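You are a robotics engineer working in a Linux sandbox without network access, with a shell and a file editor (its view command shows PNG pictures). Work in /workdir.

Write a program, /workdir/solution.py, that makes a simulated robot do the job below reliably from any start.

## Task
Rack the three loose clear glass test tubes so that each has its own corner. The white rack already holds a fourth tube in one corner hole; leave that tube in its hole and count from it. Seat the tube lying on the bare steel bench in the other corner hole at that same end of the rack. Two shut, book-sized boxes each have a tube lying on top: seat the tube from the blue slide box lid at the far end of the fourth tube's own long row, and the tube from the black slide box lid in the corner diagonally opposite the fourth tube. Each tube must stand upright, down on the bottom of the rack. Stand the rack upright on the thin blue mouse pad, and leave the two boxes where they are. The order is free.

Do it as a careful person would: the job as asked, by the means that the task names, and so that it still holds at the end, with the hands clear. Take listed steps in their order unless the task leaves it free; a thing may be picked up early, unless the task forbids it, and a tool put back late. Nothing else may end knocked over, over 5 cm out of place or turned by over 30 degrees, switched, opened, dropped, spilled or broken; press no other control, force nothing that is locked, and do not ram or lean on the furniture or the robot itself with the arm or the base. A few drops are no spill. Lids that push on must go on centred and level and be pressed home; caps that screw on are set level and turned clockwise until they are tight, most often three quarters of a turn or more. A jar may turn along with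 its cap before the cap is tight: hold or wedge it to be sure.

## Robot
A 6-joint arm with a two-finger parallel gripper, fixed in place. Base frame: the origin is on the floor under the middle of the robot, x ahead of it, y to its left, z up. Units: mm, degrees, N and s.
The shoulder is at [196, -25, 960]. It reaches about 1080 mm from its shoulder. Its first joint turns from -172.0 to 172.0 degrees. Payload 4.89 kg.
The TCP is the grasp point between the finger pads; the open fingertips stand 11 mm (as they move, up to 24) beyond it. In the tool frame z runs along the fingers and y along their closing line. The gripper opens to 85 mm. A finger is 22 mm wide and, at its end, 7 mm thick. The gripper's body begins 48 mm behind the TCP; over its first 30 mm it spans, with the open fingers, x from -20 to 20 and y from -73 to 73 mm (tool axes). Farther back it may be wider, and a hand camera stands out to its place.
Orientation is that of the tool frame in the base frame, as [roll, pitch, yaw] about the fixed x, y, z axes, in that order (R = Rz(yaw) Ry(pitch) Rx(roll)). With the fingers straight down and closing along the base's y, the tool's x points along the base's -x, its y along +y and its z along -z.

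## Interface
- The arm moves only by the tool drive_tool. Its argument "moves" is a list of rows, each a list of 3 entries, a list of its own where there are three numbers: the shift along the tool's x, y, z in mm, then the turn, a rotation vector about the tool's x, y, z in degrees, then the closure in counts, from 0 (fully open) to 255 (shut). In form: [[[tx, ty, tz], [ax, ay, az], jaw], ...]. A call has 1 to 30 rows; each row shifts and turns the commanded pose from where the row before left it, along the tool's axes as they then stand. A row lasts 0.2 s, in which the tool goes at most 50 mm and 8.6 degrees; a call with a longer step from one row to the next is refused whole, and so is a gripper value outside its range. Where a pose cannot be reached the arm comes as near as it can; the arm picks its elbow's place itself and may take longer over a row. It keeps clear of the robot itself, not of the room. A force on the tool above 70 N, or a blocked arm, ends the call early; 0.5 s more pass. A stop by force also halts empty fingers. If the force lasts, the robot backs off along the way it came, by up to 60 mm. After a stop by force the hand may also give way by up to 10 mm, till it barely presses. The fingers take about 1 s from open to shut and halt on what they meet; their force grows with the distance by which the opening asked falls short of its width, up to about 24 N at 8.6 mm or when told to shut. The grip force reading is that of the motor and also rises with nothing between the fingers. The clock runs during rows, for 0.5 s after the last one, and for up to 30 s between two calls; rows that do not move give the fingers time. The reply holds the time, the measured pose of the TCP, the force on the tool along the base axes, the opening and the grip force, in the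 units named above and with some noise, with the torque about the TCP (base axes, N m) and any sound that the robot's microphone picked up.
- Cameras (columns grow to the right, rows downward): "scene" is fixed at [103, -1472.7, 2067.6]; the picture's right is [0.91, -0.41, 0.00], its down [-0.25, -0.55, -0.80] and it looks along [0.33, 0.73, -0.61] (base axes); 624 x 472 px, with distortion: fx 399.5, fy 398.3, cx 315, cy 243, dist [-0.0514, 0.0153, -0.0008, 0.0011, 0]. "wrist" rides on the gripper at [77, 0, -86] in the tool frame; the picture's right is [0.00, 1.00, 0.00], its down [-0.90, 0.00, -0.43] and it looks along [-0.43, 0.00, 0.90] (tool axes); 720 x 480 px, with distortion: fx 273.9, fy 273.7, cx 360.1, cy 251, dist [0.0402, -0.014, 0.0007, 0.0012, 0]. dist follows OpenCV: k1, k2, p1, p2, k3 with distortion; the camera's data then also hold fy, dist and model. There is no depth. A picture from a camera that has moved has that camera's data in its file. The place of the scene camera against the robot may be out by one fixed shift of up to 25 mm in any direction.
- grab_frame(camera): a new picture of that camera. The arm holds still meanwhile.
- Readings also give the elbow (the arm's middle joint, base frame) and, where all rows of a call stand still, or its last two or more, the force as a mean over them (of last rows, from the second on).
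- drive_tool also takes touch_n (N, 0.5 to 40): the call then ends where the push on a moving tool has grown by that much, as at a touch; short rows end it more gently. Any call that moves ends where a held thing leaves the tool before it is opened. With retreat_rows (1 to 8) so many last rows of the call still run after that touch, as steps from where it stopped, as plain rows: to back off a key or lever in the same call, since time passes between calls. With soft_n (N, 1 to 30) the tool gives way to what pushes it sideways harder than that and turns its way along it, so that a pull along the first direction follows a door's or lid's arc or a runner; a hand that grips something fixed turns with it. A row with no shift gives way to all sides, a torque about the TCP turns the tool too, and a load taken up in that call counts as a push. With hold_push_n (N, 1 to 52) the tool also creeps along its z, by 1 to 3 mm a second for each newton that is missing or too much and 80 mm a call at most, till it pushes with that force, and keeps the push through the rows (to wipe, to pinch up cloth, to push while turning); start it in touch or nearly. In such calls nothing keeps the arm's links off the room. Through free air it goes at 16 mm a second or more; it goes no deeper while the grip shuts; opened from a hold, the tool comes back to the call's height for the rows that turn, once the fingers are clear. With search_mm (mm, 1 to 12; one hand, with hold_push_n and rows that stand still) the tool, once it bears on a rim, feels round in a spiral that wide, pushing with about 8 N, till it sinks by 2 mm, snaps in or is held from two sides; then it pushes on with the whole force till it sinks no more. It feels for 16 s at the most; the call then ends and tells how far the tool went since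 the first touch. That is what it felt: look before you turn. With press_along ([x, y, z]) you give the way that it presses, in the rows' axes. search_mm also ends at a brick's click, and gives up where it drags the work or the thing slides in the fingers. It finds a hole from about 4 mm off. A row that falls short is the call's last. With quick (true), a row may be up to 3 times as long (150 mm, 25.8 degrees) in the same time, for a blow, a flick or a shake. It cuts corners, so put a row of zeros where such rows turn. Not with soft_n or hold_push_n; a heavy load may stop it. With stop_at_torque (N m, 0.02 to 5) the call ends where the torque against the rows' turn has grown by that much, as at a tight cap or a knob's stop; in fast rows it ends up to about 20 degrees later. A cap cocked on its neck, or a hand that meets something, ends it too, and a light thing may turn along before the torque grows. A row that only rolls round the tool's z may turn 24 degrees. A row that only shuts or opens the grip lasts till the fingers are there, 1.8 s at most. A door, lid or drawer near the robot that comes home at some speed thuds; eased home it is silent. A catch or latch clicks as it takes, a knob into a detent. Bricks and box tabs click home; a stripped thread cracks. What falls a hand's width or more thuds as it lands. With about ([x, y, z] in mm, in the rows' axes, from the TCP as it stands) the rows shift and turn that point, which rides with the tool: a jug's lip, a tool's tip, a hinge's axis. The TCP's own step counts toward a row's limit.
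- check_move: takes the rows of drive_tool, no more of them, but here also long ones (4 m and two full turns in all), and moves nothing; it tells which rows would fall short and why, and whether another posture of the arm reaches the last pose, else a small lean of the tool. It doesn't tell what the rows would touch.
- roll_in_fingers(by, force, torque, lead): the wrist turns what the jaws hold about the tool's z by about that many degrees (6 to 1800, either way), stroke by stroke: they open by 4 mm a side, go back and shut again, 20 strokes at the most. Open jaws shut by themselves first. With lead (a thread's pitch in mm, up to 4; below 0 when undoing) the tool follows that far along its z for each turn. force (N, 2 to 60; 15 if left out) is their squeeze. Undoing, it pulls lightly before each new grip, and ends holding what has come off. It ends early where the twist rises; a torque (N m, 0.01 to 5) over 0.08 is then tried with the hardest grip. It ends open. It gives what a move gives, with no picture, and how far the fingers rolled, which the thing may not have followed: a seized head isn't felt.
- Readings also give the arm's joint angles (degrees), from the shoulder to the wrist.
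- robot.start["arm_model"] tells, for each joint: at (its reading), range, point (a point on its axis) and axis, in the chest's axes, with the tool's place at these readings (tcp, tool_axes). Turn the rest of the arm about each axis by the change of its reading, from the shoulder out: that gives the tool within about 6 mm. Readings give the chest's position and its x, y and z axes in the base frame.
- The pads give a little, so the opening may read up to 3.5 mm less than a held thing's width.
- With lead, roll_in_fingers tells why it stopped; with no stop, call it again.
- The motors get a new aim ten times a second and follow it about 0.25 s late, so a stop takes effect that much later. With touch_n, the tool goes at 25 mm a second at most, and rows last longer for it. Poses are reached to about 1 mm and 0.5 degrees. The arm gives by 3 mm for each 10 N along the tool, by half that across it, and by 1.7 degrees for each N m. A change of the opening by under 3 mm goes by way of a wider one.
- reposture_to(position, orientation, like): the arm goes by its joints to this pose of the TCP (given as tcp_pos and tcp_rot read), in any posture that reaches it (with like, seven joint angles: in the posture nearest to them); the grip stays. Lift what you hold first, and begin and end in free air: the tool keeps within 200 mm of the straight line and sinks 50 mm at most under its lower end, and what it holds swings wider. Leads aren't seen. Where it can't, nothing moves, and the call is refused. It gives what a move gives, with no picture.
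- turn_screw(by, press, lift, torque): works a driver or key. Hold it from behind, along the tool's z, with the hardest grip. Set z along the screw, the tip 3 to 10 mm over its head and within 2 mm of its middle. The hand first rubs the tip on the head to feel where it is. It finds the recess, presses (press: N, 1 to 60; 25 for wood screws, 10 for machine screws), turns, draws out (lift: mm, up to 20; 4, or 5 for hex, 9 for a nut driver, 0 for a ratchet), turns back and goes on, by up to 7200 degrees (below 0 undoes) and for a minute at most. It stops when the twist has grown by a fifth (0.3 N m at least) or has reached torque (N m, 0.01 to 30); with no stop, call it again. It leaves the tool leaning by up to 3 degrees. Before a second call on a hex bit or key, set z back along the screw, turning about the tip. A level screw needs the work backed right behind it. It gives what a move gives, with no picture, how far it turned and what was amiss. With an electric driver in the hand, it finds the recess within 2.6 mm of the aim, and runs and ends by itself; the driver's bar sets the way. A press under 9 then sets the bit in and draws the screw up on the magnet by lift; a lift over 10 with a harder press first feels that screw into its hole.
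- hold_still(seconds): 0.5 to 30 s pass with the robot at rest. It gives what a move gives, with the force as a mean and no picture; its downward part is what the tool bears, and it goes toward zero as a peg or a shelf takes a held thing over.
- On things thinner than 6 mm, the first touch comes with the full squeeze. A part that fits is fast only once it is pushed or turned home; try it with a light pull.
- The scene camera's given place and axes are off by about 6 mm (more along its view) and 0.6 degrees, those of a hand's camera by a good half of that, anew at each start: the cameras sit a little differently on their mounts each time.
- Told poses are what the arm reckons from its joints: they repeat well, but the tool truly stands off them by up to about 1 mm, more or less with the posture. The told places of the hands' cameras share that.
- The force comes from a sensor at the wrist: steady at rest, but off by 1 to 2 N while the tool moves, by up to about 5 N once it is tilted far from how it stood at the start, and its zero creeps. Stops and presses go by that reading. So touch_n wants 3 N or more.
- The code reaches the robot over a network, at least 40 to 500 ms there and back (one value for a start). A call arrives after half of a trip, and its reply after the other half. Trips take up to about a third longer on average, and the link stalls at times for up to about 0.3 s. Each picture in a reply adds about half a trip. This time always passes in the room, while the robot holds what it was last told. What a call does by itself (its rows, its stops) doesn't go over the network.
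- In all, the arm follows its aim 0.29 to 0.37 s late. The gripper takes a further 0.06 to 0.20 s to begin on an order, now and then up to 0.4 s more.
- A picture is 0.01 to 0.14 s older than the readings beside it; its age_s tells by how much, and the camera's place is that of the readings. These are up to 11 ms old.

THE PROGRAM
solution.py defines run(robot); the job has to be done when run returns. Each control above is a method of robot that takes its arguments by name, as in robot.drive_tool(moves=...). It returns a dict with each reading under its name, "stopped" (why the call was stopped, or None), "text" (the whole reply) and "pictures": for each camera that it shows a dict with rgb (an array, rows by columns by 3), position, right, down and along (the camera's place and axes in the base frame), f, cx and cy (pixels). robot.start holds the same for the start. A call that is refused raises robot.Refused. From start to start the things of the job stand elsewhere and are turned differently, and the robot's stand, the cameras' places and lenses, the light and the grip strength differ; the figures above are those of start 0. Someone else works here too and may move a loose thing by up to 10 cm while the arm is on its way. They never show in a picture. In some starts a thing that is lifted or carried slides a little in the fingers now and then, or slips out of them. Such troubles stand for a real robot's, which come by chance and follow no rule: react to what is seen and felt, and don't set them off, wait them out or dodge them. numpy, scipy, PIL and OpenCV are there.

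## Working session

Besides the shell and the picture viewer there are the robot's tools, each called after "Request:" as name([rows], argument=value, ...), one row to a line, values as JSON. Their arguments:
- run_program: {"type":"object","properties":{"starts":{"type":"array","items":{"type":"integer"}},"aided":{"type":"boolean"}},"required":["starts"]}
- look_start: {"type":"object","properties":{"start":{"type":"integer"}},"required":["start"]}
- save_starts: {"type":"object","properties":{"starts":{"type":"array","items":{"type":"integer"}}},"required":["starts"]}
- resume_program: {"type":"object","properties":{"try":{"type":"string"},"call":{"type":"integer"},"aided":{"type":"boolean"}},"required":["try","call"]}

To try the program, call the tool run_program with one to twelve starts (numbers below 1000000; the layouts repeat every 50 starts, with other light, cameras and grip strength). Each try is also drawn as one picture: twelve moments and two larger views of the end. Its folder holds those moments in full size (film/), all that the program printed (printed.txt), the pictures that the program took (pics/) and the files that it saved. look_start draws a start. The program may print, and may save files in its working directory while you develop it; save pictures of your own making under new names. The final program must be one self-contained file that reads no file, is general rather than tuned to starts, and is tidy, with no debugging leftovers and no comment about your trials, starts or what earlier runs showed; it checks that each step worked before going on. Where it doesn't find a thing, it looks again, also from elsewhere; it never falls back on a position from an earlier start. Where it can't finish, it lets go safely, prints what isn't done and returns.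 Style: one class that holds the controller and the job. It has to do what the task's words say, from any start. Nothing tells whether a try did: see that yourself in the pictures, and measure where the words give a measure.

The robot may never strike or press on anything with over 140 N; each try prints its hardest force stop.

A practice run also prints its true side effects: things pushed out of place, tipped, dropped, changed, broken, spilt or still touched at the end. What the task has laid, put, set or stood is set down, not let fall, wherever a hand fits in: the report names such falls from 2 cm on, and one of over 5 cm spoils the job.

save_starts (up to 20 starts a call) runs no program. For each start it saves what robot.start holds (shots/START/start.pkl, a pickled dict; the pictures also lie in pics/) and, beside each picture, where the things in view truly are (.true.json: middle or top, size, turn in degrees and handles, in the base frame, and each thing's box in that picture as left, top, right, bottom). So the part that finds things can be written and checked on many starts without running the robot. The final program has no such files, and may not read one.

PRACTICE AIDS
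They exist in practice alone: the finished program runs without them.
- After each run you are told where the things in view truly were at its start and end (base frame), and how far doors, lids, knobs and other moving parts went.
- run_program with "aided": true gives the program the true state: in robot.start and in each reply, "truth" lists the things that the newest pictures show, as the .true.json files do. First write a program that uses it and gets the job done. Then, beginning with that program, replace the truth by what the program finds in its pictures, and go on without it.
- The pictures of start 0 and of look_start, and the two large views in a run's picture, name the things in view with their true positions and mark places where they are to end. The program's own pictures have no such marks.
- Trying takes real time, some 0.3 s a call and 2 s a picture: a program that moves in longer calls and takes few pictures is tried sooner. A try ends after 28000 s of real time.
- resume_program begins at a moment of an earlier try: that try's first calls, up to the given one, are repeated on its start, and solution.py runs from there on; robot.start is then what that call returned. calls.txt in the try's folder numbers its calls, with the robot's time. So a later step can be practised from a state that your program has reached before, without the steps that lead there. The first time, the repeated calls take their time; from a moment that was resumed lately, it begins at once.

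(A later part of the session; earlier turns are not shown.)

Request:
run_program(starts=[1,8,9,10,11,12], aided=true)

```text
start 1: the program ran to its end; ended at 483 s after 208 calls; force stops 0; side effects: none; picture: runs/010_start1/film.png
truly, at the start (base frame, mm): test tube middle [514.0, -394.0, 858.0], turned 36.0 degrees; rack top [341.0, -725.0, 854.0], turned 66.0 degrees; tube stand middle [1525.0, 104.0, 1210.0], turned -135.0 degrees; test tube middle [769.0, -252.0, 893.0], turned -176.0 degrees; rack top [432.0, -601.0, 854.0], turned 66.0 degrees; test tube middle [217.0, -759.0, 893.0], turned -86.0 degrees; rack top [402.0, -588.0, 854.0], turned 66.0 degrees; test tube rack middle [386.0, -663.0, 887.0], turned 66.0 degrees; mouse pad middle [643.0, -486.0, 851.0], turned -133.0 degrees; test tube middle [373.0, -744.0, 929.0], turned -46.0 degrees; slide box lid middle [233.0, -799.0, 881.0], turned -45.0 degrees; slide box middle [233.0, -799.0, 864.0], turned -45.0 degrees
truly, at the end (base frame, mm): test tube middle [560.0, -503.0, 932.0], turned 127.0 degrees; rack top [565.0, -506.0, 857.0], turned 45.0 degrees; tube stand middle [1525.0, 104.0, 1210.0], turned -135.0 degrees; test tube middle [692.0, -419.0, 932.0], turned 130.0 degrees; rack top [694.0, -422.0, 857.0], turned 45.0 degrees; test tube middle [665.0, -398.0, 931.0], turned 173.0 degrees; rack top [671.0, -400.0, 857.0], turned 45.0 degrees; test tube rack middle [630.0, -464.0, 890.0], turned 45.0 degrees; mouse pad middle [643.0, -486.0, 851.0], turned -133.0 degrees; test tube middle [589.0, -535.0, 932.0], turned -66.0 degrees; sample cup middle [587.0, -700.0, 868.0], turned -138.0 degrees
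truly, parts that move: monitor menu button slides from 0 (shut) to 1 (open) mm: -0 at the start, -0 to -0 on the way, -0 at the end; monitor power button slides from 0 (shut) to 1 (open) mm: -0 at the start, -0 to -0 on the way, -0 at the end; monitor brighter button slides from 0 (shut) to 1 (open) mm: -0 at the start, -0 to -0 on the way, -0 at the end; monitor dimmer button slides from 0 (shut) to 1 (open) mm: -0 at the start, -0 to -0 on the way, -0 at the end; monitor auto adjust button slides from 0 (shut) to 1 (open) mm: -0 at the start, -0 to -0 on the way, -0 at the end; monitor screen turns from -5 (shut) to 21 (open) degrees: 9 at the start, 9 to 9 on the way, 9 at the end; lift clamp knob turns from 0 (shut) to 90 (open) degrees: 0 at the start, 0 to 0 on the way, 0 at the end; dial turns from 0 (shut) to 355 (open) degrees: 0 at the start, 0 to 0 on the way, 0 at the end
Done: the rack is on the pad, a tube in each corner.

start 8: the program ran to its end; ended at 548 s after 241 calls; force stops 0; side effects: none; picture: runs/010_start8/film.png
truly, at the start (base frame, mm): test tube middle [603.0, -358.0, 858.0], turned -116.0 degrees; tube stand middle [1557.0, 92.0, 1210.0], turned -123.0 degrees; test tube middle [875.0, -293.0, 893.0], turned -77.0 degrees; rack top [411.0, -595.0, 854.0], turned 132.0 degrees; test tube middle [346.0, -827.0, 892.0], turned 165.0 degrees; rack top [388.0, -616.0, 854.0], turned 132.0 degrees; test tube rack middle [450.0, -662.0, 887.0], turned 132.0 degrees; mouse pad middle [770.0, -477.0, 851.0], turned -130.0 degrees
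truly, at the end (base frame, mm): test tube middle [699.0, -499.0, 932.0], turned -14.0 degrees; rack top [696.0, -500.0, 857.0], turned 45.0 degrees; tube stand middle [1557.0, 92.0, 1210.0], turned -123.0 degrees; test tube middle [826.0, -413.0, 932.0], turned 20.0 degrees; rack top [825.0, -415.0, 857.0], turned 45.0 degrees; test tube middle [800.0, -391.0, 932.0], turned -19.0 degrees; rack top [802.0, -393.0, 857.0], turned 45.0 degrees; test tube rack middle [760.0, -457.0, 890.0], turned 45.0 degrees; mouse pad middle [770.0, -477.0, 851.0], turned -130.0 degrees; test tube middle [723.0, -524.0, 932.0], turned -6.0 degrees
truly, parts that move: monitor brighter button slides from 0 (shut) to 1 (open) mm: -0 at the start, -0 to -0 on the way, -0 at the end; monitor dimmer button slides from 0 (shut) to 1 (open) mm: -0 at the start, -0 to -0 on the way, -0 at the end; monitor screen turns from -5 (shut) to 21 (open) degrees: 9 at the start, 9 to 9 on the way, 9 at the end; monitor power button slides from 0 (shut) to 1 (open) mm: -0 at the start, -0 to -0 on the way, -0 at the end; monitor menu button slides from 0 (shut) to 1 (open) mm: -0 at the start, -0 to -0 on the way, -0 at the end; monitor auto adjust button slides from 0 (shut) to 1 (open) mm: -0 at the start, -0 to -0 on the way, -0 at the end; dial turns from 0 (shut) to 355 (open) degrees: 0 at the start, 0 to 0 on the way, 0 at the end
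Done: the rack is on the pad, a tube in each corner.

start 9: the program ran to its end; ended at 598 s after 250 calls; force stops 0; side effects: none; picture: runs/010_start9/film.png
truly, at the start (base frame, mm): test tube middle [626.0, -337.0, 858.0], turned -143.0 degrees; rack top [430.0, -608.0, 854.0], turned 45.0 degrees; tube stand middle [1561.0, 140.0, 1210.0], turned -135.0 degrees; test tube middle [897.0, -163.0, 893.0], turned 115.0 degrees; rack top [560.0, -524.0, 854.0], turned 45.0 degrees; test tube middle [262.0, -795.0, 893.0], turned -60.0 degrees; rack top [537.0, -501.0, 854.0], turned 45.0 degrees; test tube rack middle [495.0, -566.0, 887.0], turned 45.0 degrees; mouse pad middle [734.0, -441.0, 851.0], turned -130.0 degrees; test tube middle [454.0, -636.0, 929.0], turned -67.0 degrees; slide box lid middle [269.0, -764.0, 881.0], turned -45.0 degrees; sample cup middle [552.0, -721.0, 868.0], turned -121.0 degrees; sample cup middle [622.0, -665.0, 868.0], turned -138.0 degrees
truly, at the end (base frame, mm): test tube middle [653.0, -472.0, 932.0], turned -82.0 degrees; rack top [653.0, -468.0, 857.0], turned 45.0 degrees; tube stand middle [1561.0, 140.0, 1210.0], turned -135.0 degrees; test tube middle [779.0, -381.0, 932.0], turned 153.0 degrees; rack top [782.0, -383.0, 857.0], turned 45.0 degrees; test tube middle [753.0, -359.0, 932.0], turned -172.0 degrees; rack top [759.0, -361.0, 857.0], turned 45.0 degrees; test tube rack middle [717.0, -426.0, 890.0], turned 45.0 degrees; mouse pad middle [734.0, -441.0, 851.0], turned -130.0 degrees; test tube middle [677.0, -497.0, 932.0], turned -66.0 degrees
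truly, parts that move: monitor screen turns from -5 (shut) to 21 (open) degrees: 9 at the start, 9 to 9 on the way, 9 at the end; monitor dimmer button slides from 0 (shut) to 1 (open) mm: -0 at the start, -0 to -0 on the way, -0 at the end; monitor power button slides from 0 (shut) to 1 (open) mm: -0 at the start, -0 to -0 on the way, -0 at the end; monitor menu button slides from 0 (shut) to 1 (open) mm: -0 at the start, -0 to -0 on the way, -0 at the end; monitor auto adjust button slides from 0 (shut) to 1 (open) mm: -0 at the start, -0 to -0 on the way, -0 at the end; monitor brighter button slides from 0 (shut) to 1 (open) mm: -0 at the start, -0 to -0 on the way, -0 at the end; lift clamp knob turns from 0 (shut) to 90 (open) degrees: 0 at the start, 0 to 0 on the way, 0 at the end; sample lift slides from 0 (shut) to 35 (open) mm: -0 at the start, -0 to -0 on the way, -0 at the end
Done: the rack is on the pad, a tube in each corner.

start 10: the program ran to its end; ended at 507 s after 261 calls; force stops 0; side effects: none; picture: runs/010_start10/film.png
truly, at the start (base frame, mm): test tube middle [510.0, -423.0, 858.0], turned -131.0 degrees; rack top [395.0, -667.0, 854.0], turned 111.0 degrees; tube stand middle [1387.0, 96.0, 1210.0], turned -144.0 degrees; test tube middle [765.0, -352.0, 893.0], turned -48.0 degrees; rack top [371.0, -515.0, 854.0], turned 111.0 degrees; test tube middle [197.0, -861.0, 893.0], turned -75.0 degrees; rack top [341.0, -526.0, 854.0], turned 111.0 degrees; test tube rack middle [383.0, -591.0, 887.0], turned 111.0 degrees; mouse pad middle [662.0, -503.0, 851.0], turned 139.0 degrees; test tube middle [431.0, -657.0, 929.0], turned -1.0 degrees
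truly, at the end (base frame, mm): test tube middle [587.0, -530.0, 932.0], turned 36.0 degrees; rack top [586.0, -534.0, 857.0], turned 45.0 degrees; tube stand middle [1387.0, 96.0, 1210.0], turned -144.0 degrees; test tube middle [721.0, -452.0, 932.0], turned -29.0 degrees; rack top [716.0, -450.0, 857.0], turned 45.0 degrees; test tube middle [197.0, -861.0, 893.0], turned -75.0 degrees; rack top [694.0, -428.0, 857.0], turned 45.0 degrees; test tube rack middle [651.0, -492.0, 890.0], turned 45.0 degrees; mouse pad middle [662.0, -503.0, 851.0], turned 139.0 degrees; test tube middle [610.0, -562.0, 932.0], turned -67.0 degrees
truly, parts that move: monitor screen turns from -5 (shut) to 21 (open) degrees: 9 at the start, 9 to 9 on the way, 9 at the end; monitor brighter button slides from 0 (shut) to 1 (open) mm: -0 at the start, -0 to -0 on the way, -0 at the end; monitor dimmer button slides from 0 (shut) to 1 (open) mm: -0 at the start, -0 to -0 on the way, -0 at the end; monitor power button slides from 0 (shut) to 1 (open) mm: -0 at the start, -0 to -0 on the way, -0 at the end; monitor auto adjust button slides from 0 (shut) to 1 (open) mm: -0 at the start, -0 to -0 on the way, -0 at the end; monitor menu button slides from 0 (shut) to 1 (open) mm: -0 at the start, -0 to -0 on the way, -0 at the end
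Stopped: the rack could not be stood on the pad
Not done: the rack on the pad, the bench tube, the blue tube, the black tube

start 11: the program ran to its end; ended at 468 s after 218 calls; force stops 0; side effects: none; picture: runs/010_start11/film.png
truly, at the start (base frame, mm): test tube middle [571.0, -295.0, 858.0], turned 50.0 degrees; rack top [446.0, -659.0, 854.0], turned 106.0 degrees; tube stand middle [1539.0, 65.0, 1210.0], turned -124.0 degrees; test tube middle [789.0, -269.0, 892.0], turned 65.0 degrees; rack top [436.0, -506.0, 854.0], turned 106.0 degrees; test tube middle [265.0, -831.0, 892.0], turned 130.0 degrees; rack top [406.0, -514.0, 854.0], turned 106.0 degrees; test tube rack middle [441.0, -583.0, 887.0], turned 106.0 degrees; mouse pad middle [699.0, -477.0, 851.0], turned -130.0 degrees; slide box lid middle [834.0, -240.0, 881.0], turned -135.0 degrees; slide box middle [834.0, -240.0, 864.0], turned -135.0 degrees
truly, at the end (base frame, mm): test tube middle [617.0, -501.0, 932.0], turned 154.0 degrees; rack top [623.0, -503.0, 857.0], turned 46.0 degrees; tube stand middle [1539.0, 65.0, 1210.0], turned -124.0 degrees; test tube middle [756.0, -418.0, 932.0], turned -11.0 degrees; test tube middle [731.0, -394.0, 932.0], turned -4.0 degrees; rack top [728.0, -395.0, 857.0], turned 46.0 degrees; test tube rack middle [687.0, -460.0, 890.0], turned 46.0 degrees; mouse pad middle [699.0, -477.0, 851.0], turned -130.0 degrees; test tube middle [647.0, -531.0, 932.0], turned -66.0 degrees; monitor brighter button middle [832.0, -656.0, 1041.0], slid to -0.0 (shut 0.0, open 1.0); monitor dimmer button middle [830.0, -654.0, 1025.0], slid to -0.0 (shut 0.0, open 1.0)
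truly, parts that move: monitor screen turns from -5 (shut) to 21 (open) degrees: 9 at the start, 9 to 9 on the way, 9 at the end; monitor brighter button slides from 0 (shut) to 1 (open) mm: -0 at the start, -0 to -0 on the way, -0 at the end; monitor dimmer button slides from 0 (shut) to 1 (open) mm: -0 at the start, -0 to -0 on the way, -0 at the end; monitor auto adjust button slides from 0 (shut) to 1 (open) mm: -0 at the start, -0 to -0 on the way, -0 at the end; monitor power button slides from 0 (shut) to 1 (open) mm: -0 at the start, -0 to -0 on the way, -0 at the end; monitor menu button slides from 0 (shut) to 1 (open) mm: -0 at the start, -0 to -0 on the way, -0 at the end; lift clamp knob turns from 0 (shut) to 90 (open) degrees: 0 at the start, 0 to 0 on the way, 0 at the end; dial turns from 0 (shut) to 355 (open) degrees: 0 at the start, 0 to 0 on the way, 0 at the end
Done: the rack is on the pad, a tube in each corner.

start 12: the program ran to its end; ended at 532 s after 213 calls; force stops 0; side effects: none; picture: runs/010_start12/film.png
truly, at the start (base frame, mm): test tube middle [594.0, -393.0, 858.0], turned -113.0 degrees; rack top [474.0, -659.0, 854.0], turned -169.0 degrees; tube stand middle [1351.0, 134.0, 1210.0], turned -147.0 degrees; test tube middle [846.0, -266.0, 893.0], turned 81.0 degrees; test tube middle [275.0, -800.0, 893.0], turned 131.0 degrees; test tube rack middle [397.0, -658.0, 887.0], turned -169.0 degrees; mouse pad middle [697.0, -547.0, 851.0], turned 137.0 degrees; test tube middle [470.0, -622.0, 929.0], turned 79.0 degrees
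truly, at the end (base frame, mm): test tube middle [612.0, -571.0, 932.0], turned 137.0 degrees; rack top [616.0, -575.0, 857.0], turned 45.0 degrees; tube stand middle [1351.0, 134.0, 1210.0], turned -147.0 degrees; test tube middle [750.0, -492.0, 931.0], turned -34.0 degrees; rack top [745.0, -490.0, 857.0], turned 45.0 degrees; test tube middle [726.0, -468.0, 932.0], turned -11.0 degrees; rack top [722.0, -468.0, 857.0], turned 45.0 degrees; test tube rack middle [681.0, -533.0, 890.0], turned 45.0 degrees; mouse pad middle [697.0, -547.0, 851.0], turned 137.0 degrees; test tube middle [640.0, -603.0, 932.0], turned -67.0 degrees; sample cup middle [587.0, -700.0, 868.0], turned -138.0 degrees
truly, parts that move: monitor screen turns from -5 (shut) to 21 (open) degrees: 9 at the start, 9 to 9 on the way, 9 at the end; monitor brighter button slides from 0 (shut) to 1 (open) mm: -0 at the start, -0 to -0 on the way, -0 at the end; monitor dimmer button slides from 0 (shut) to 1 (open) mm: -0 at the start, -0 to -0 on the way, -0 at the end; monitor auto adjust button slides from 0 (shut) to 1 (open) mm: -0 at the start, -0 to -0 on the way, -0 at the end; monitor power button slides from 0 (shut) to 1 (open) mm: -0 at the start, -0 to -0 on the way, -0 at the end; monitor menu button slides from 0 (shut) to 1 (open) mm: -0 at the start, -0 to -0 on the way, -0 at the end; dial turns from 0 (shut) to 355 (open) degrees: 0 at the start, 0 to 0 on the way, 0 at the end
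Done: the rack is on the pad, a tube in each corner.
```

```bash
cd /workdir; ls; ls runs | tail -20; wc -l src/*.py dev/*.py; cat src/00_head.py src/10_arm.py
```

```text
__pycache__
dev
pics
runs
shots
solution.py
src
start0
007_start15
007_start17
007_start24
007_start3
007_start8
008_start2
009_start0
009_start1
009_start3
009_start4
009_start5
009_start6
009_start7
009_start8
010_start1
010_start10
010_start11
010_start12
010_start8
010_start9
   81 src/00_head.py
  218 src/10_arm.py
  138 src/20_cam.py
  139 src/30_slab.py
  175 src/32_tube.py
   13 src/34_held.py
  196 src/40_look.py
  350 src/50_job.py
   61 dev/base.py
   30 dev/cam.py
   65 dev/debug.py
   30 dev/ex1.py
   61 dev/ex2.py
   26 dev/lg.py
   10 dev/mont.py
   13 dev/moves.py
   24 dev/off.py
   13 dev/sheet.py
   18 dev/t_held.py
   10 dev/t_held0.py
    6 dev/t_misc.py
   14 dev/t_rect.py
   28 dev/t_tube.py
 1719 total
"""Stand the rack on the mouse pad, then seat the three loose test tubes in its free corners.

All lengths are mm and all angles degrees, in the robot's base frame unless a name says otherwise.
"""
from itertools import product
from types import SimpleNamespace as Record

import cv2
import numpy as np
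from scipy.optimize import least_squares, minimize
from scipy.spatial.transform import Rotation

UP = np.array([0.0, 0.0, 1.0])
CAMERA = np.array([77.0, 0.0, -86.0])       # wrist camera, tool frame
OPEN = 85.0                                 # widest opening of the gripper
FINGER_HALF = 11.0                          # half a finger's width

BENCH_HEIGHT = 850.0
PAD = (256.0, 214.0, 3.0)
BOX = (212.0, 167.0, 34.0)
RACK = (192.0, 68.0, 75.0)
RACK_FLOOR = 3.5                            # what a seated tube stands on, over the rack's foot
HOLES = np.array([(30.3 * i, 16.1 * j) for i in np.arange(-2.5, 3) for j in (-1, 1)])
HOLE_RADIUS = 9.25
TUBE_HALF = 75.0
TUBE_RADIUS = 8.0
SLABS = ("pad", "blue", "black")            # the mouse pad and the two slide boxes
CORNERS = [(-1, -1), (-1, 1), (1, -1), (1, 1)]

STANDING = 0.4                              # how clearly a tube has to show in a hole to count
TUBE_OPENING = 34.0                         # the fingers' opening round a tube
FREE_STRIP = 260.0                          # behind this depth the bench holds other glassware,
TALL_STRIP = 420.0                          # and behind this one tall equipment


def heading(angle):
    """Level unit vector at this azimuth."""
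    return np.array([np.cos(np.radians(angle)), np.sin(np.radians(angle)), 0.0])


def azimuth(vector):
    return np.degrees(np.arctan2(vector[1], vector[0]))


def wrap(angle):
    return (angle + 180.0) % 360.0 - 180.0


def level(point, z):
    """The point moved to height z."""
    return np.array([point[0], point[1], z], float)


def yawed(angle):
    """Axes of a level frame that is turned by this angle."""
    return np.column_stack([heading(angle), heading(angle + 90), UP])


def hand(angle, tilt):
    """Tool axes with the camera side at this azimuth and the fingers tilted from plumb towards it."""
    cos, sin = np.cos(np.radians(tilt)), np.sin(np.radians(tilt))
    x, z = cos * heading(angle) + sin * UP, sin * heading(angle) - cos * UP
    return np.column_stack([x, np.cross(z, x), z])


def fingertip(opening):
    """How far the fingertips stand beyond the TCP at this opening."""
    return np.sqrt(57.15 ** 2 - (opening / 2 - 5.3) ** 2) - 32.7


def blur(image, sigma):
    return cv2.GaussianBlur(image, (0, 0), sigma)


def sample(image, where):
    """Values of an image at an array of (column, row) places; 0 outside it."""
    flat = where.reshape(-1, where.shape[-2], 2).astype(np.float32)
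    values = cv2.remap(image, flat, None, cv2.INTER_LINEAR)
    return values.reshape(where.shape[:-1] + image.shape[2:])


class TubeRacker:
    """The controller and the job."""

    def __init__(self, robot):
        self.robot = robot
        self.state = robot.start
        self.jaw = 0
        self.mount = np.zeros(6)        # shift and turn of the wrist camera on its mount
        self.bench = BENCH_HEIGHT
        self.edge = None                # the bench's front edge
        self.things = {}                # "pad", "blue", "black" and "rack", as last seen
        self.tubes = {}                 # the loose tubes "bench", "blue" and "black", as last seen
        self.fourth = None              # the corner that the fourth tube stands in
        self.filled = []                # all corners with a tube in them
        self.vacated = None             # where the rack stood before it was moved
        self.held = None                # what the fingers hold, in the tool frame
        self.view = None                # the newest wrist view

        model = robot.start["arm_model"]
        chest_axes = np.array(robot.start["chest axes"]).T
        self.moving = [i for i, (low, high) in enumerate(model["range"]) if high > low]
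        self.limits = np.array(model["range"])[self.moving]
        self.pivots = np.array(model["point"])[self.moving] @ chest_axes.T + robot.start["chest position"]
        self.axles = np.array(model["axis"])[self.moving] @ chest_axes.T
        self.axles /= np.linalg.norm(self.axles, axis=1, keepdims=True)
        self.start_joints, self.start_pose = self.joints(), self.pose()
        self.base = level(self.pivots[0], 0.0)

    # ------------------------------------------------------------------ the arm

    def pose(self):
        """Place and axes of the tool."""
        return (np.array(self.state["tcp_pos"], float),
                Rotation.from_euler("xyz", self.state["tcp_rot"], degrees=True).as_matrix())

    def joints(self):
        return np.array(self.state["joint angles"], float)[self.moving]

    def opening(self):
        return self.state["gripper_width"]

    def forward(self, joints):
        """The tool's place and axes, and each joint's pivot and axle, at these joint angles."""
        turn, shift, pivots, axles = np.eye(3), np.zeros(3), [], []
        for pivot, axle, angle in zip(self.pivots, self.axles, np.radians(joints - self.start_joints)):
            pivots.append(turn @ pivot + shift)
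            axles.append(turn @ axle)
            own = cv2.Rodrigues(axle * angle)[0]
            shift, turn = shift + turn @ (pivot - own @ pivot), turn @ own
        return turn @ self.start_pose[0] + shift, turn @ self.start_pose[1], np.array(pivots), np.array(axles)

    def inverse(self, place, axes, spare_roll=0.0):
        """Elbow-up joint angles for a pose, or None; the last joint may overrun by spare_roll."""
        joints = np.array([self.bearing(place) - 12, 20, 80, 100, 90, 0.0])
        for _ in range(50):
            at, now, pivots, axles = self.forward(joints)
            error = np.r_[(place - at) / 300, np.cross(now[:, 2], axes[:, 2])]
            if np.abs(error).max() < 2e-4:
                break
            swing = axles - np.outer(axles @ now[:, 2], now[:, 2])
            rate = np.hstack([np.cross(axles, at - pivots) / 300, swing])[:5].T
            step = np.linalg.solve(rate.T @ rate + 1e-3 * np.eye(5), rate.T @ error)
            joints[:5] += np.degrees(step * min(1.0, 0.4 / np.abs(step).max()))
        else:
            return None
        joints[5] = np.degrees(np.arctan2(np.cross(now[:, 0], axes[:, 0]) @ axles[5], now[:, 0] @ axes[:, 0]))
        room = np.minimum(joints - self.limits[:, 0], self.limits[:, 1] - joints)
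        if now[:, 2] @ axes[:, 2] < 0 or not 15 < joints[4] < 165 or (room < [3, 3, 14, 3, 3, 1 - spare_roll]).any():
            return None
        return joints

    def bearing(self, place):
        """Azimuth of a place as seen from the arm's first joint."""
        return azimuth(place - self.base)

    def drive(self, poses, pace=(40.0, 7.5), **options):
        """Take the tool through poses, at most pace (mm, degrees) a row. False if it was stopped."""
        place, axes = self.pose()
        rows = []
        for next_place, next_axes in poses:
            turn = Rotation.from_matrix(axes.T @ next_axes).as_rotvec()
            count = int(max(np.linalg.norm(next_place - place) / pace[0],
                            np.degrees(np.linalg.norm(turn)) / pace[1]) - 1e-6) + 1
            for _ in range(count):
                rows.append([(axes.T @ (next_place - place) / count).tolist(),
                             np.degrees(turn / count).tolist(), self.jaw])
                axes = axes @ Rotation.from_rotvec(turn / count).as_matrix()
            place = next_place
        rows += [[[0, 0, 0], [0, 0, 0], self.jaw]] * 2
        for first in range(0, len(rows), 30):
            self.state = self.robot.drive_tool(moves=rows[first:first + 30], **options)
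            if self.state["stopped"]:
                return False
        return True

    def settle(self, place, axes):
        """Take out what is left of the way to a pose."""
        for _ in range(2):
            at, now = self.pose()
            if np.linalg.norm(place - at) > 0.3 or Rotation.from_matrix(now.T @ axes).magnitude() > 0.003:
                self.drive([(place, axes)], (10.0, 3.0))

    def shift(self, by, step=20.0, **options):
        """Move straight, step mm a row. False if the move was stopped."""
        place, axes = self.pose()
        return self.drive([(place + by, axes)], (step, 7.5), **options)

    def feel(self, by, step=1.0, force=4.0):
        """Move straight until something is touched. True if it was."""
        return not self.shift(by, step, touch_n=force)

    def grip(self, opening):
        """Set the fingers to an opening (0 squeezes) and return the one they come to."""
        self.jaw = int(np.clip(round((OPEN - opening) * 255 / OPEN), 0, 255))
        self.state = self.robot.drive_tool(moves=[[[0, 0, 0], [0, 0, 0], self.jaw]])
        return self.opening()

    def holding(self):
        return self.held is not None and abs(self.opening() - self.held.width) < 5

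    # ------------------------------------------------------------------ keeping clear

    def obstacles(self, crowd=True):
        """Blocks that the arm keeps clear of, by name; with crowd also the bench's crowded back."""
        blocks = {name: thing for name, thing in self.things.items() if name != "pad"}
        for name, tube in self.tubes.items():
            blocks[name + " tube"] = Record(at=tube.at - TUBE_RADIUS * UP, yaw=tube.yaw, size=(152, 17, 17))
        if "rack" in self.things:
            for corner in self.filled or CORNERS:
                blocks[corner] = Record(at=self.hole(self.things["rack"], corner),
                                        yaw=self.things["rack"].yaw, size=(34, 34, 80))
        if self.edge is not None:
            front, inward, yaw = self.edge.at, self.edge.inward, self.edge.yaw
            blocks["bench"] = Record(at=front + 500 * inward - 40 * UP, yaw=yaw, size=(4000, 1000, 40))
            blocks["tall"] = Record(at=front + (TALL_STRIP + 500) * inward, yaw=yaw, size=(4000, 1000, 480))
            if crowd:
                blocks["crowd"] = Record(at=front + (FREE_STRIP + 500) * inward, yaw=yaw, size=(4000, 1000, 135))
        return blocks

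    def body(self, joints, opening):
        """Spheres (x, y, z, radius) that stand for the forearm, the wrist, the hand and its load."""
        half, tip = opening / 2, fingertip(opening)
        parts = [(0, 0, -92, 38), (0, 0, -130, 42), (0, 0, -180, 44), (0, 0, -242, 52),
                 (45, 0, -105, 22), (77, -12, -92, 22), (77, 12, -92, 22)]
        for side in (-1, 1):
            for x in (-1, 1):
                parts += [(7 * x, side * (half + 3.5), tip - 4, 4), (7 * x, side * (half + 4), tip - 14, 4.5),
                          (5 * x, side * (half + 7), tip - 28, 8), (6 * x, side * (half + 12), tip - 48, 13),
                          (4 * x, side * (46 + opening / 8), -62, 16)]
        parts = np.array(parts + (self.held.spheres if self.held else []), float)
        place, axes, pivots, _ = self.forward(joints)
        links = [pivots[4]] + [pivots[3] + share * (pivots[2] - pivots[3]) for share in (0, 0.2, 0.4)]
        return np.r_[np.c_[parts[:, :3] @ axes.T + place, parts[:, 3]], np.c_[links, [55.0] * 4]]

    @staticmethod
    def gap(spheres, blocks):
        """Least distance between any of the spheres and any of the blocks."""
        least = np.inf
        for block in blocks:
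            half = np.array(block.size) / 2
            out = np.abs((spheres[:, :3] - block.at - half[2] * UP) @ yawed(block.yaw)) - half
            distance = np.linalg.norm(np.maximum(out, 0), axis=1) + np.minimum(out.max(1), 0)
            least = min(least, (distance - spheres[:, 3]).min())
        return least

    def room_at(self, place, axes, opening=None, ignore=()):
        """Clearance of the arm at a pose; minus infinity where it cannot reach."""
        joints = self.inverse(place, axes)
        if joints is None:
            return -np.inf
        blocks = [block for name, block in self.obstacles(False).items() if name not in ignore]
        return self.gap(self.body(joints, self.opening() if opening is None else opening), blocks)

    def route(self, place, axes):
        """Joint angles along the clearest of a few ways to a pose, or None."""
        first, last = self.joints(), self.inverse(place, axes)
        if last is None:
            return None

        def above(joints, height, radius):
            at, now = self.forward(joints)[:2]
            out = min(np.linalg.norm((at - self.base)[:2]), radius)
            raised = self.inverse(self.base + out * heading(self.bearing(at))
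                                  + max(at[2], self.bench + height) * UP, now, spare_roll=10)
            if raised is not None:
                raised[5] = np.clip(joints[5] + wrap(raised[5] - joints[5]), *(self.limits[5] + [2, -2]))
            return raised

        ways = [[]]
        for height, radius in ((215, 900), (215, 760), (215, 680), (270, 680), (330, 640)):
            up, over = above(first, height, radius), above(last, height, radius)
            ways += [way for way in ([up], [over], [up, over]) if all(via is not None for via in way)]
        blocks = list(self.obstacles().values())
        best = (-np.inf, None)
        for way in ways:
            path = [first]
            for goal in way + [last]:
                travel = np.linalg.norm(self.forward(goal)[0] - self.forward(path[-1])[0])
                count = int(max(np.abs(goal - path[-1]).max() / 6, travel / 30)) + 1
                path += list(np.linspace(path[-1], goal, count + 1)[1:])
            spheres = np.array([self.body(joints, self.opening()) for joints in path])
            spare = np.inf
            for block in blocks:
                wanted = min(15, self.gap(spheres[0], [block]) - 2, self.gap(spheres[-1], [block]) - 2)
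                spare = min(spare, self.gap(spheres.reshape(-1, 4), [block]) - wanted)
            if spare > best[0]:
                best = (spare, path[1:])
            if spare >= 0:
                break
        return best[1] if best[0] > -8 else None

    def travel(self, place, axes):
        """Go to a pose through free air. False if there is no way or the arm was stopped."""
        path = self.route(place, axes)
        if path is None:
            return False
        return self.drive([self.forward(joints)[:2] for joints in path[:-1]] + [(place, axes)], (45.0, 8.4))
```

```bash
cd /workdir; cat src/50_job.py
```

```text
    # ------------------------------------------------------------------ the rack

    def within_roll(self, place_for, angle, tilt):
        """The pose for a hand azimuth, turned by up to 7 degrees if the last joint needs it; or None."""
        for slip in (0, 2.5, -2.5, 5, -5, 7, -7):
            axes = hand(angle + slip, tilt)
            if self.inverse(place_for(axes), axes) is not None:
                return place_for(axes), axes
            if self.inverse(place_for(axes), axes, spare_roll=10) is None:
                break
        return None

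    def rack_on_pad(self):
        rack = self.things["rack"]
        feet = [rack.at + yawed(rack.yaw)[:, :2] @ (np.array(corner) * RACK[:2] / 2) for corner in CORNERS]
        return self.covers(self.things["pad"], np.array(feet), 2).all()

    def rack_is_placed(self):
        """Whether the rack is wholly on the pad and, until it is full, has the fourth tube in its far row."""
        facing = self.fourth[1] * heading(self.things["rack"].yaw + 90) @ self.edge.inward
        return self.rack_on_pad() and (facing > 0.85 or len(self.filled) == len(CORNERS))

    def rack_grasp(self, rack, side, depth, tilt):
        """Pose in which the pads take a rack across its width, the fingertips that far below its top."""
        place = rack.at + (RACK[2] - depth + fingertip(RACK[1])) * UP + 0.5 * tilt * heading(rack.yaw + side)
        return self.within_roll(lambda _: place, rack.yaw + side, tilt)

    def move_rack(self):
        """Carry the rack to the pad, low over the bench, and set it down."""
        rack, pad = self.things["rack"], self.things["pad"]
        wanted = Record(at=level(pad.at - 22 * self.edge.inward, self.top(pad)), size=RACK,
                        yaw=self.edge.yaw + (0 if self.fourth[1] > 0 else 180))
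        away = 0 if self.fourth[0] < 0 else 180
        for depth, tilt, side in product((32, 16), (0, 15, 25), (away, away + 180)):
            grasp, goal = (self.rack_grasp(where, side, depth, tilt) for where in (rack, wanted))
            if grasp and goal and all(self.room_at(grasp[0] + rise * UP, grasp[1], OPEN, ["rack"]) > -3
                                      for rise in (0, 30, 60)):
                break
        else:
            raise RuntimeError("the hand does not fit round the rack")
        self.grip(OPEN)
        if not self.travel(grasp[0] + 70 * UP, grasp[1]):
            return
        seen = self.note_rack([self.snap()], rack.at, 130)
        if seen is None or np.linalg.norm(seen.at - rack.at) > 4 or abs(seen.yaw - rack.yaw) > 4:
            return
        self.settle(grasp[0] + 70 * UP, grasp[1])
        if self.feel(-70 * UP, 4.0, 5.0) or abs(self.grip(0) - RACK[1] + 1) > 5:
            self.let_go(OPEN, 80 * UP)
            return
        place, axes = self.pose()
        middle = (rack.at - place) @ axes
        self.held = Record(width=self.opening(), spheres=[
            (*(middle + yawed(rack.yaw) @ [x, y, 12] @ axes), 12) for x in (-86, -43, 0, 43, 86) for y in (-24, 24)])
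        carried = self.carry_level(*goal)
        place, axes = self.pose()
        self.things["rack"] = wanted if carried else Record(
            at=level(place + axes @ middle, self.bench), yaw=azimuth(axes[:, 0]) - side, size=RACK)
        if self.holding():
            self.set_down((place + axes @ middle - self.things["rack"].at)[2], 3.0)
        self.let_go(OPEN, 80 * UP)

    def carry_level(self, goal, axes):
        """Carry the rack straight to just over a pose, no higher than the things on the way need."""
        place, start = self.pose()
        first, last = self.joints(), self.inverse(goal, axes)
        turn = last[0] - first[0] - last[5] + first[5]
        turn += wrap(azimuth(axes[:, 0]) - azimuth(start[:, 0]) - turn)
        blocks = [block for name, block in self.obstacles(False).items() if name not in ["rack", *CORNERS]]
        for lift in (45, 65, 90):
            path = [(level(place + share * (goal - place), place[2] + lift),
                     yawed(np.clip(1.4 * share - 0.2, 0, 1) * turn) @ start) for share in np.linspace(0, 1, 22)]
            solved = [self.inverse(*pose, spare_roll=2) for pose in path]
            if all(joints is not None and self.gap(self.body(joints, RACK[1]), blocks) > 5 for joints in solved):
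                return self.shift(lift * UP, 8.0) and self.drive(path, (20.0, 7.0)) and self.holding()
        return False

    def set_down(self, height, beyond):
        """Lower what is held from that height until it rests, then level it if it met on one end."""
        rest = self.pose()[0][2] - height
        if not (height > 8 and self.feel((8 - height) * UP, 2.5)):
            self.feel((rest - beyond - self.pose()[0][2]) * UP, 0.7)
        if self.holding() and self.pose()[0][2] > rest + 3:
            self.feel((rest - self.pose()[0][2]) * UP, 1.0, 8.0)

    def let_go(self, opening, retreat):
        self.grip(opening)
        self.held = None
        self.shift(retreat, 12.0)

    def place_rack(self):
        """See to it that the rack stands on the pad."""
        for _ in range(6):
            if self.rack_is_placed():
                return
            self.move_rack()
            self.inspect_rack()
        if not self.rack_is_placed():
            raise RuntimeError("the rack could not be stood on the pad")

    # ------------------------------------------------------------------ the tubes

    def grasp_pose(self, tube, angle, tilt, along):
        """Pose in which the pads take a lying tube, along mm from its middle towards its mouth."""
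        cos, sin = np.cos(np.radians(tilt)), abs(np.sin(np.radians(tilt)))
        depth = fingertip(2 * TUBE_RADIUS) + (FINGER_HALF * sin + 1.5 - TUBE_RADIUS) / cos
        point = tube.at + along * heading(tube.yaw)
        return self.within_roll(lambda axes: point - depth * axes[:, 2], angle, tilt)

    def can_reach_down(self, tube, pose, name):
        """Whether the open hand can come down to a pose at a lying tube and go up again."""
        under = [kind for kind, thing in self.things.items() if self.top(thing) < tube.at[2]]
        return pose is not None and all(
            self.room_at(pose[0] + rise * UP, pose[1], TUBE_OPENING, ["bench", name + " tube", *under]) > 4
            for rise in (0, 20, 45))

    def racking_grasp(self, name, tube):
        """A grasp near the mouth, with the foot in the camera's view, to stand the tube up from; or None."""
        place, axes = self.view.pose
        for tilt, along in product((15, 22, 32), (46, 40, 34, 28)):
            pose = self.grasp_pose(tube, tube.yaw + 180, tilt, along)
            if self.can_reach_down(tube, pose, name):
                foot = (tube.at - TUBE_HALF * heading(tube.yaw) - pose[0]) @ pose[1]
                if self.project(self.view, place + axes @ foot)[1] > 18:
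                    return pose
        return None

    def pick(self, name, tube, pose):
        """Take a lying tube and lift it; True if it is in the fingers then."""
        hover = pose[0] + 45 * UP
        self.grip(TUBE_OPENING)
        if not self.travel(hover, pose[1]):
            return False
        seen = self.fit_tube([self.snap()], tube, 12)
        if seen.score < 0.25 or seen.ends < 0.2 or np.linalg.norm(seen.at - tube.at) > 6:
            return False
        self.settle(hover, pose[1])
        touched = self.feel(-37 * UP, 4.0) or self.feel(-(self.pose()[0][2] - pose[0][2]) * UP)
        if touched and self.pose()[0][2] > pose[0][2] + 3:
            self.shift(hover - self.pose()[0])
            return False
        self.settle(pose[0] + 2 * touched * UP, pose[1])
        if abs(self.grip(0) - 2 * TUBE_RADIUS + 1) > 4:
            self.let_go(TUBE_OPENING, 45 * UP)
            return False
        place, axes = self.pose()
        self.hold_tube((tube.at - place) @ axes * [1, 0, 1], heading(tube.yaw) @ axes * [1, 0, 1])
        del self.tubes[name]
        return self.shift(45 * UP, 10.0) and self.holding()

    def hold_tube(self, middle, direction):
        """Note a tube's middle and its direction (foot to mouth) in the tool frame."""
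        axis = direction / np.linalg.norm(direction)
        spheres = [(*(middle + along * axis), TUBE_RADIUS) for along in np.linspace(-67, 67, 9)]
        self.held = Record(width=self.opening(), middle=middle, axis=axis, spheres=spheres)

    def lay_down(self, name):
        """Lay the held tube on free bench, turned so that a racking grasp reaches it."""
        blocks = [block for kind, block in self.obstacles().items() if kind != "bench"] + [self.things["pad"]]
        side = heading(self.edge.yaw)
        home = self.edge.at + side * ((self.vacated - self.edge.at) @ side) + 135 * self.edge.inward
        pitch = np.degrees(np.arctan2(self.held.axis[2], self.held.axis[0]))
        tilt, reverse = (pitch + 90) % 180 - 90, 180 * (abs(pitch) > 90)
        for aside, turn in product((0, 40, -40, 80, -80, 130, -130, 200, -200, 300, -300),
                                   (35, -35, 60, -60, 90, -90)):
            tube = Record(at=level(home + aside * side, self.bench + TUBE_RADIUS), score=1.0,
                          yaw=self.edge.yaw - 90 + turn)
            spheres = np.array([(*(tube.at + along * heading(tube.yaw)), 8) for along in range(-67, 68, 19)])
            axes = hand(tube.yaw + reverse, tilt)
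            place = tube.at - axes @ self.held.middle
            if (self.gap(spheres, blocks) > 25 and self.can_reach_down(tube, (place, axes), name)
                    and self.racking_grasp(name, tube) and self.route(place + 40 * UP, axes)):
                if self.travel(place + 40 * UP, axes) and self.holding():
                    self.set_down(40, 2.0)
                    self.shift(0.8 * UP)
                    self.let_go(TUBE_OPENING, 50 * UP)
                    self.tubes[name] = tube
                return

    def bring_nearer(self, name, tube):
        """Take a tube in any way that reaches it and lay it down where it is handier."""
        choices = product((0, 10, -10, 20, -20, 30), (0, 25, -25, 48, -48), (tube.yaw, tube.yaw + 180))
        for tilt, along, angle in sorted(choices, key=lambda choice: abs(choice[0]) + 0.35 * abs(choice[1])):
            pose = self.grasp_pose(tube, angle, tilt, along)
            if self.can_reach_down(tube, pose, name):
                if self.pick(name, tube, pose):
                    self.lay_down(name)
                return

    def front(self):
        """Azimuth from the rack to the side from which it is filled."""
        return self.things["rack"].yaw - 90 * self.fourth[1]

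    def sight_rack(self):
        """Look at the rack past the held tube; True if it is still well placed."""
        for height in (235, 235, 260):
            before, axes = self.things["rack"], hand(self.front(), -25)
            eye = before.at + (RACK[2] + height) * UP + 0.45 * height * heading(self.front())
            if not (self.rack_is_placed() and self.travel(eye - axes @ CAMERA, axes) and self.holding()):
                return False
            seen = self.note_rack([self.snap()], before.at, 130)
            if seen and np.linalg.norm(seen.at - before.at) < 20 and abs(seen.yaw - before.yaw) < 15:
                return True
        return False

    def stand_over(self, point, height):
        """Hold the tube upright with its foot that high over a point; True if it is held there."""
        axis = self.held.axis
        axes = hand(self.front(), -np.degrees(np.arctan2(axis[0], axis[2])) % 180 - 180)
        place = point + height * UP - axes @ (self.held.middle - TUBE_HALF * axis)
        if not self.travel(place, axes):
            return False
        self.settle(place, axes)
        return self.holding()

    def gauge_tube(self):
        """Find how the tube now sits in the fingers, where it may have slid and swung. True if found.

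        The camera looks along the plane in which it swings, so a light touch of its foot on the
        middle of the rack's top has to tell the height, and the pictures then tell the rest.
        """
        held, rack, out = self.held, self.things["rack"], heading(self.front())
        if not self.stand_over(rack.at + RACK[2] * UP, 40):
            return False
        touched = self.feel(-33 * UP, 3.0) or self.feel(-26 * UP, 0.7)
        place, axes = self.pose()
        views = [self.snap() for rise in (34, 14) if self.holding() and self.shift(rise * UP, 12.0)]
        if not (touched and self.holding() and views):
            return False
        expected = level(place + axes @ (held.middle - (TUBE_HALF - TUBE_RADIUS) * held.axis),
                         self.top(rack) + TUBE_RADIUS)
        along, aside = (values.reshape(-1, 1) for values in
                        np.meshgrid(np.arange(-36, 16, 0.2), np.arange(-2, 2.1, 0.4)))
        centres = (expected + along * out + aside * np.cross(UP, out) - place) @ axes
        clear = np.mean([self.foot_outline(view, centres, held.axis) for view in views], 0)
        centre = centres[clear.argmax()] * [1, 0, 1]
        pivot = held.middle + (FINGER_HALF - held.middle[0]) / held.axis[0] * held.axis
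        if clear.max() < 0.12:
            return False
        axis = (pivot - centre) / np.linalg.norm(pivot - centre)
        self.hold_tube(centre + (TUBE_HALF - TUBE_RADIUS) * axis, axis)
        self.gauged = (along[clear.argmax()], aside[clear.argmax()], clear.max())
        return True

    def seat(self, corner):
        """Stand the held tube in a corner hole, down on the rack's floor, and let go of it."""
        for nudge in (0, 0, 2.5, -2.5, 0, 4.5, -4.5):
            if not (self.holding() and self.sight_rack()):
                return
            out = heading(self.front())
            if not (self.gauge_tube() and self.stand_over(self.hole(self.things["rack"], corner) + nudge * out, 12)):
                continue
            hover = self.pose()[0][2]
            floor = hover - 12 - RACK[2] + RACK_FLOOR
            if not (self.feel(-7 * UP, 2.5) or self.feel(-15 * UP, 1.0, 6.0) or self.feel(-55 * UP, 2.0, 6.0)):
                self.feel(-14 * UP, 0.7)
            if not self.holding() or abs(self.pose()[0][2] - floor) < 3.5:
                self.shift(0.7 * UP)
                self.let_go(TUBE_OPENING - 6, 55 * out + 20 * UP)
                return
            self.shift((hover + 15 - self.pose()[0][2]) * UP, 8.0)

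    def rack_tube(self, name, corner):
        """Get one loose tube into its corner, and see it standing there."""
        for _ in range(8):
            self.place_rack()
            self.grip(OPEN)
            tube = self.find_tube(name)
            if tube is None:
                return
            pose = self.racking_grasp(name, tube)
            if pose is None:
                self.bring_nearer(name, tube)
            elif self.pick(name, tube, pose):
                self.seat(corner)
            if self.holding():
                self.lay_down(name)
            if self.holding():
                raise RuntimeError(f"no place to lay the {name} tube down")
            if name not in self.tubes:
                place, axes = self.pose()
                last_held = place + axes @ self.held.middle if self.held else self.hole(self.things["rack"], corner)
                self.let_go(OPEN, 10 * UP)
                self.filled.append(corner)
                if self.inspect_rack()[corner] > STANDING:
                    return
                self.filled.remove(corner)
                self.tubes[name] = Record(at=level(last_held, self.bench + TUBE_RADIUS), yaw=0.0, score=0.0)

    # ------------------------------------------------------------------ the job

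    def take_stock(self):
        """Find everything that the job needs."""
        place, axes = self.pose()
        self.drive([(level(place, max(place[2], self.bench + 340)), axes)])
        views = self.survey()
        self.note_rack(views, (self.things["blue"].at + self.things["black"].at) / 2, 520)
        self.calibrate(views)
        views += self.low_views()
        on_bench = self.spot_on_bench(views)
        for kind in ("blue", "black"):
            box = self.things[kind]
            on_lid = [tube for tube in self.spot_tubes(views, box, box.at, 100) if tube.score > 0.18]
            beside = [tube for tube in on_bench[:2] if on_bench[1].score > 0.3]
            if on_lid or not beside:
                self.tubes[kind] = (on_lid or [Record(at=level(box.at, self.top(box)), yaw=0.0, score=0.0)])[0]
            else:
                self.tubes[kind] = min(beside, key=lambda tube: np.linalg.norm(tube.at - box.at))
                on_bench = [tube for tube in on_bench if tube is not self.tubes[kind]]
        self.tubes["bench"] = on_bench[0]
        clear = self.inspect_rack()
        self.fourth = max(clear, key=clear.get)
        if clear[self.fourth] < STANDING:
            raise RuntimeError("no tube was seen in the rack")
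        self.filled, self.vacated = [self.fourth], self.things["rack"].at

    def plan(self):
        """Each loose tube with its corner, in an order in which no seated tube is in the hand's way."""
        end, row = self.fourth
        return {"bench": (end, -row), "blue": (-end, row), "black": (-end, -row)}

    def withdraw(self):
        """Put down whatever is still held and take the hand well clear."""
        if self.holding():
            self.feel(-(self.pose()[0][2] - self.bench) * UP, 2.0)
            self.let_go(OPEN, 80 * UP)
        place, axes = self.pose()
        if not (self.edge and self.travel(*self.overview_pose(self.bearing(place), 600))):
            self.drive([(level(place, max(place[2], self.bench + 300)), axes)])

    def run(self):
        undone = ["the rack on the pad", "the bench tube", "the blue tube", "the black tube"]
        try:
            self.take_stock()
            for name, corner in self.plan().items():
                self.rack_tube(name, corner)
            self.place_rack()
            clear = self.inspect_rack()
            undone = ["the rack on the pad"] * (not self.rack_on_pad()) + [
                f"the {name} tube" for name, corner in {"fourth": self.fourth, **self.plan()}.items()
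                if clear[corner] < STANDING]
        except (RuntimeError, self.robot.Refused) as trouble:
            print("Stopped:", trouble)
        self.withdraw()
        print("Not done: " + ", ".join(undone) if undone else "Done: the rack is on the pad, a tube in each corner.")


def run(robot):
    TubeRacker(robot).run()
```

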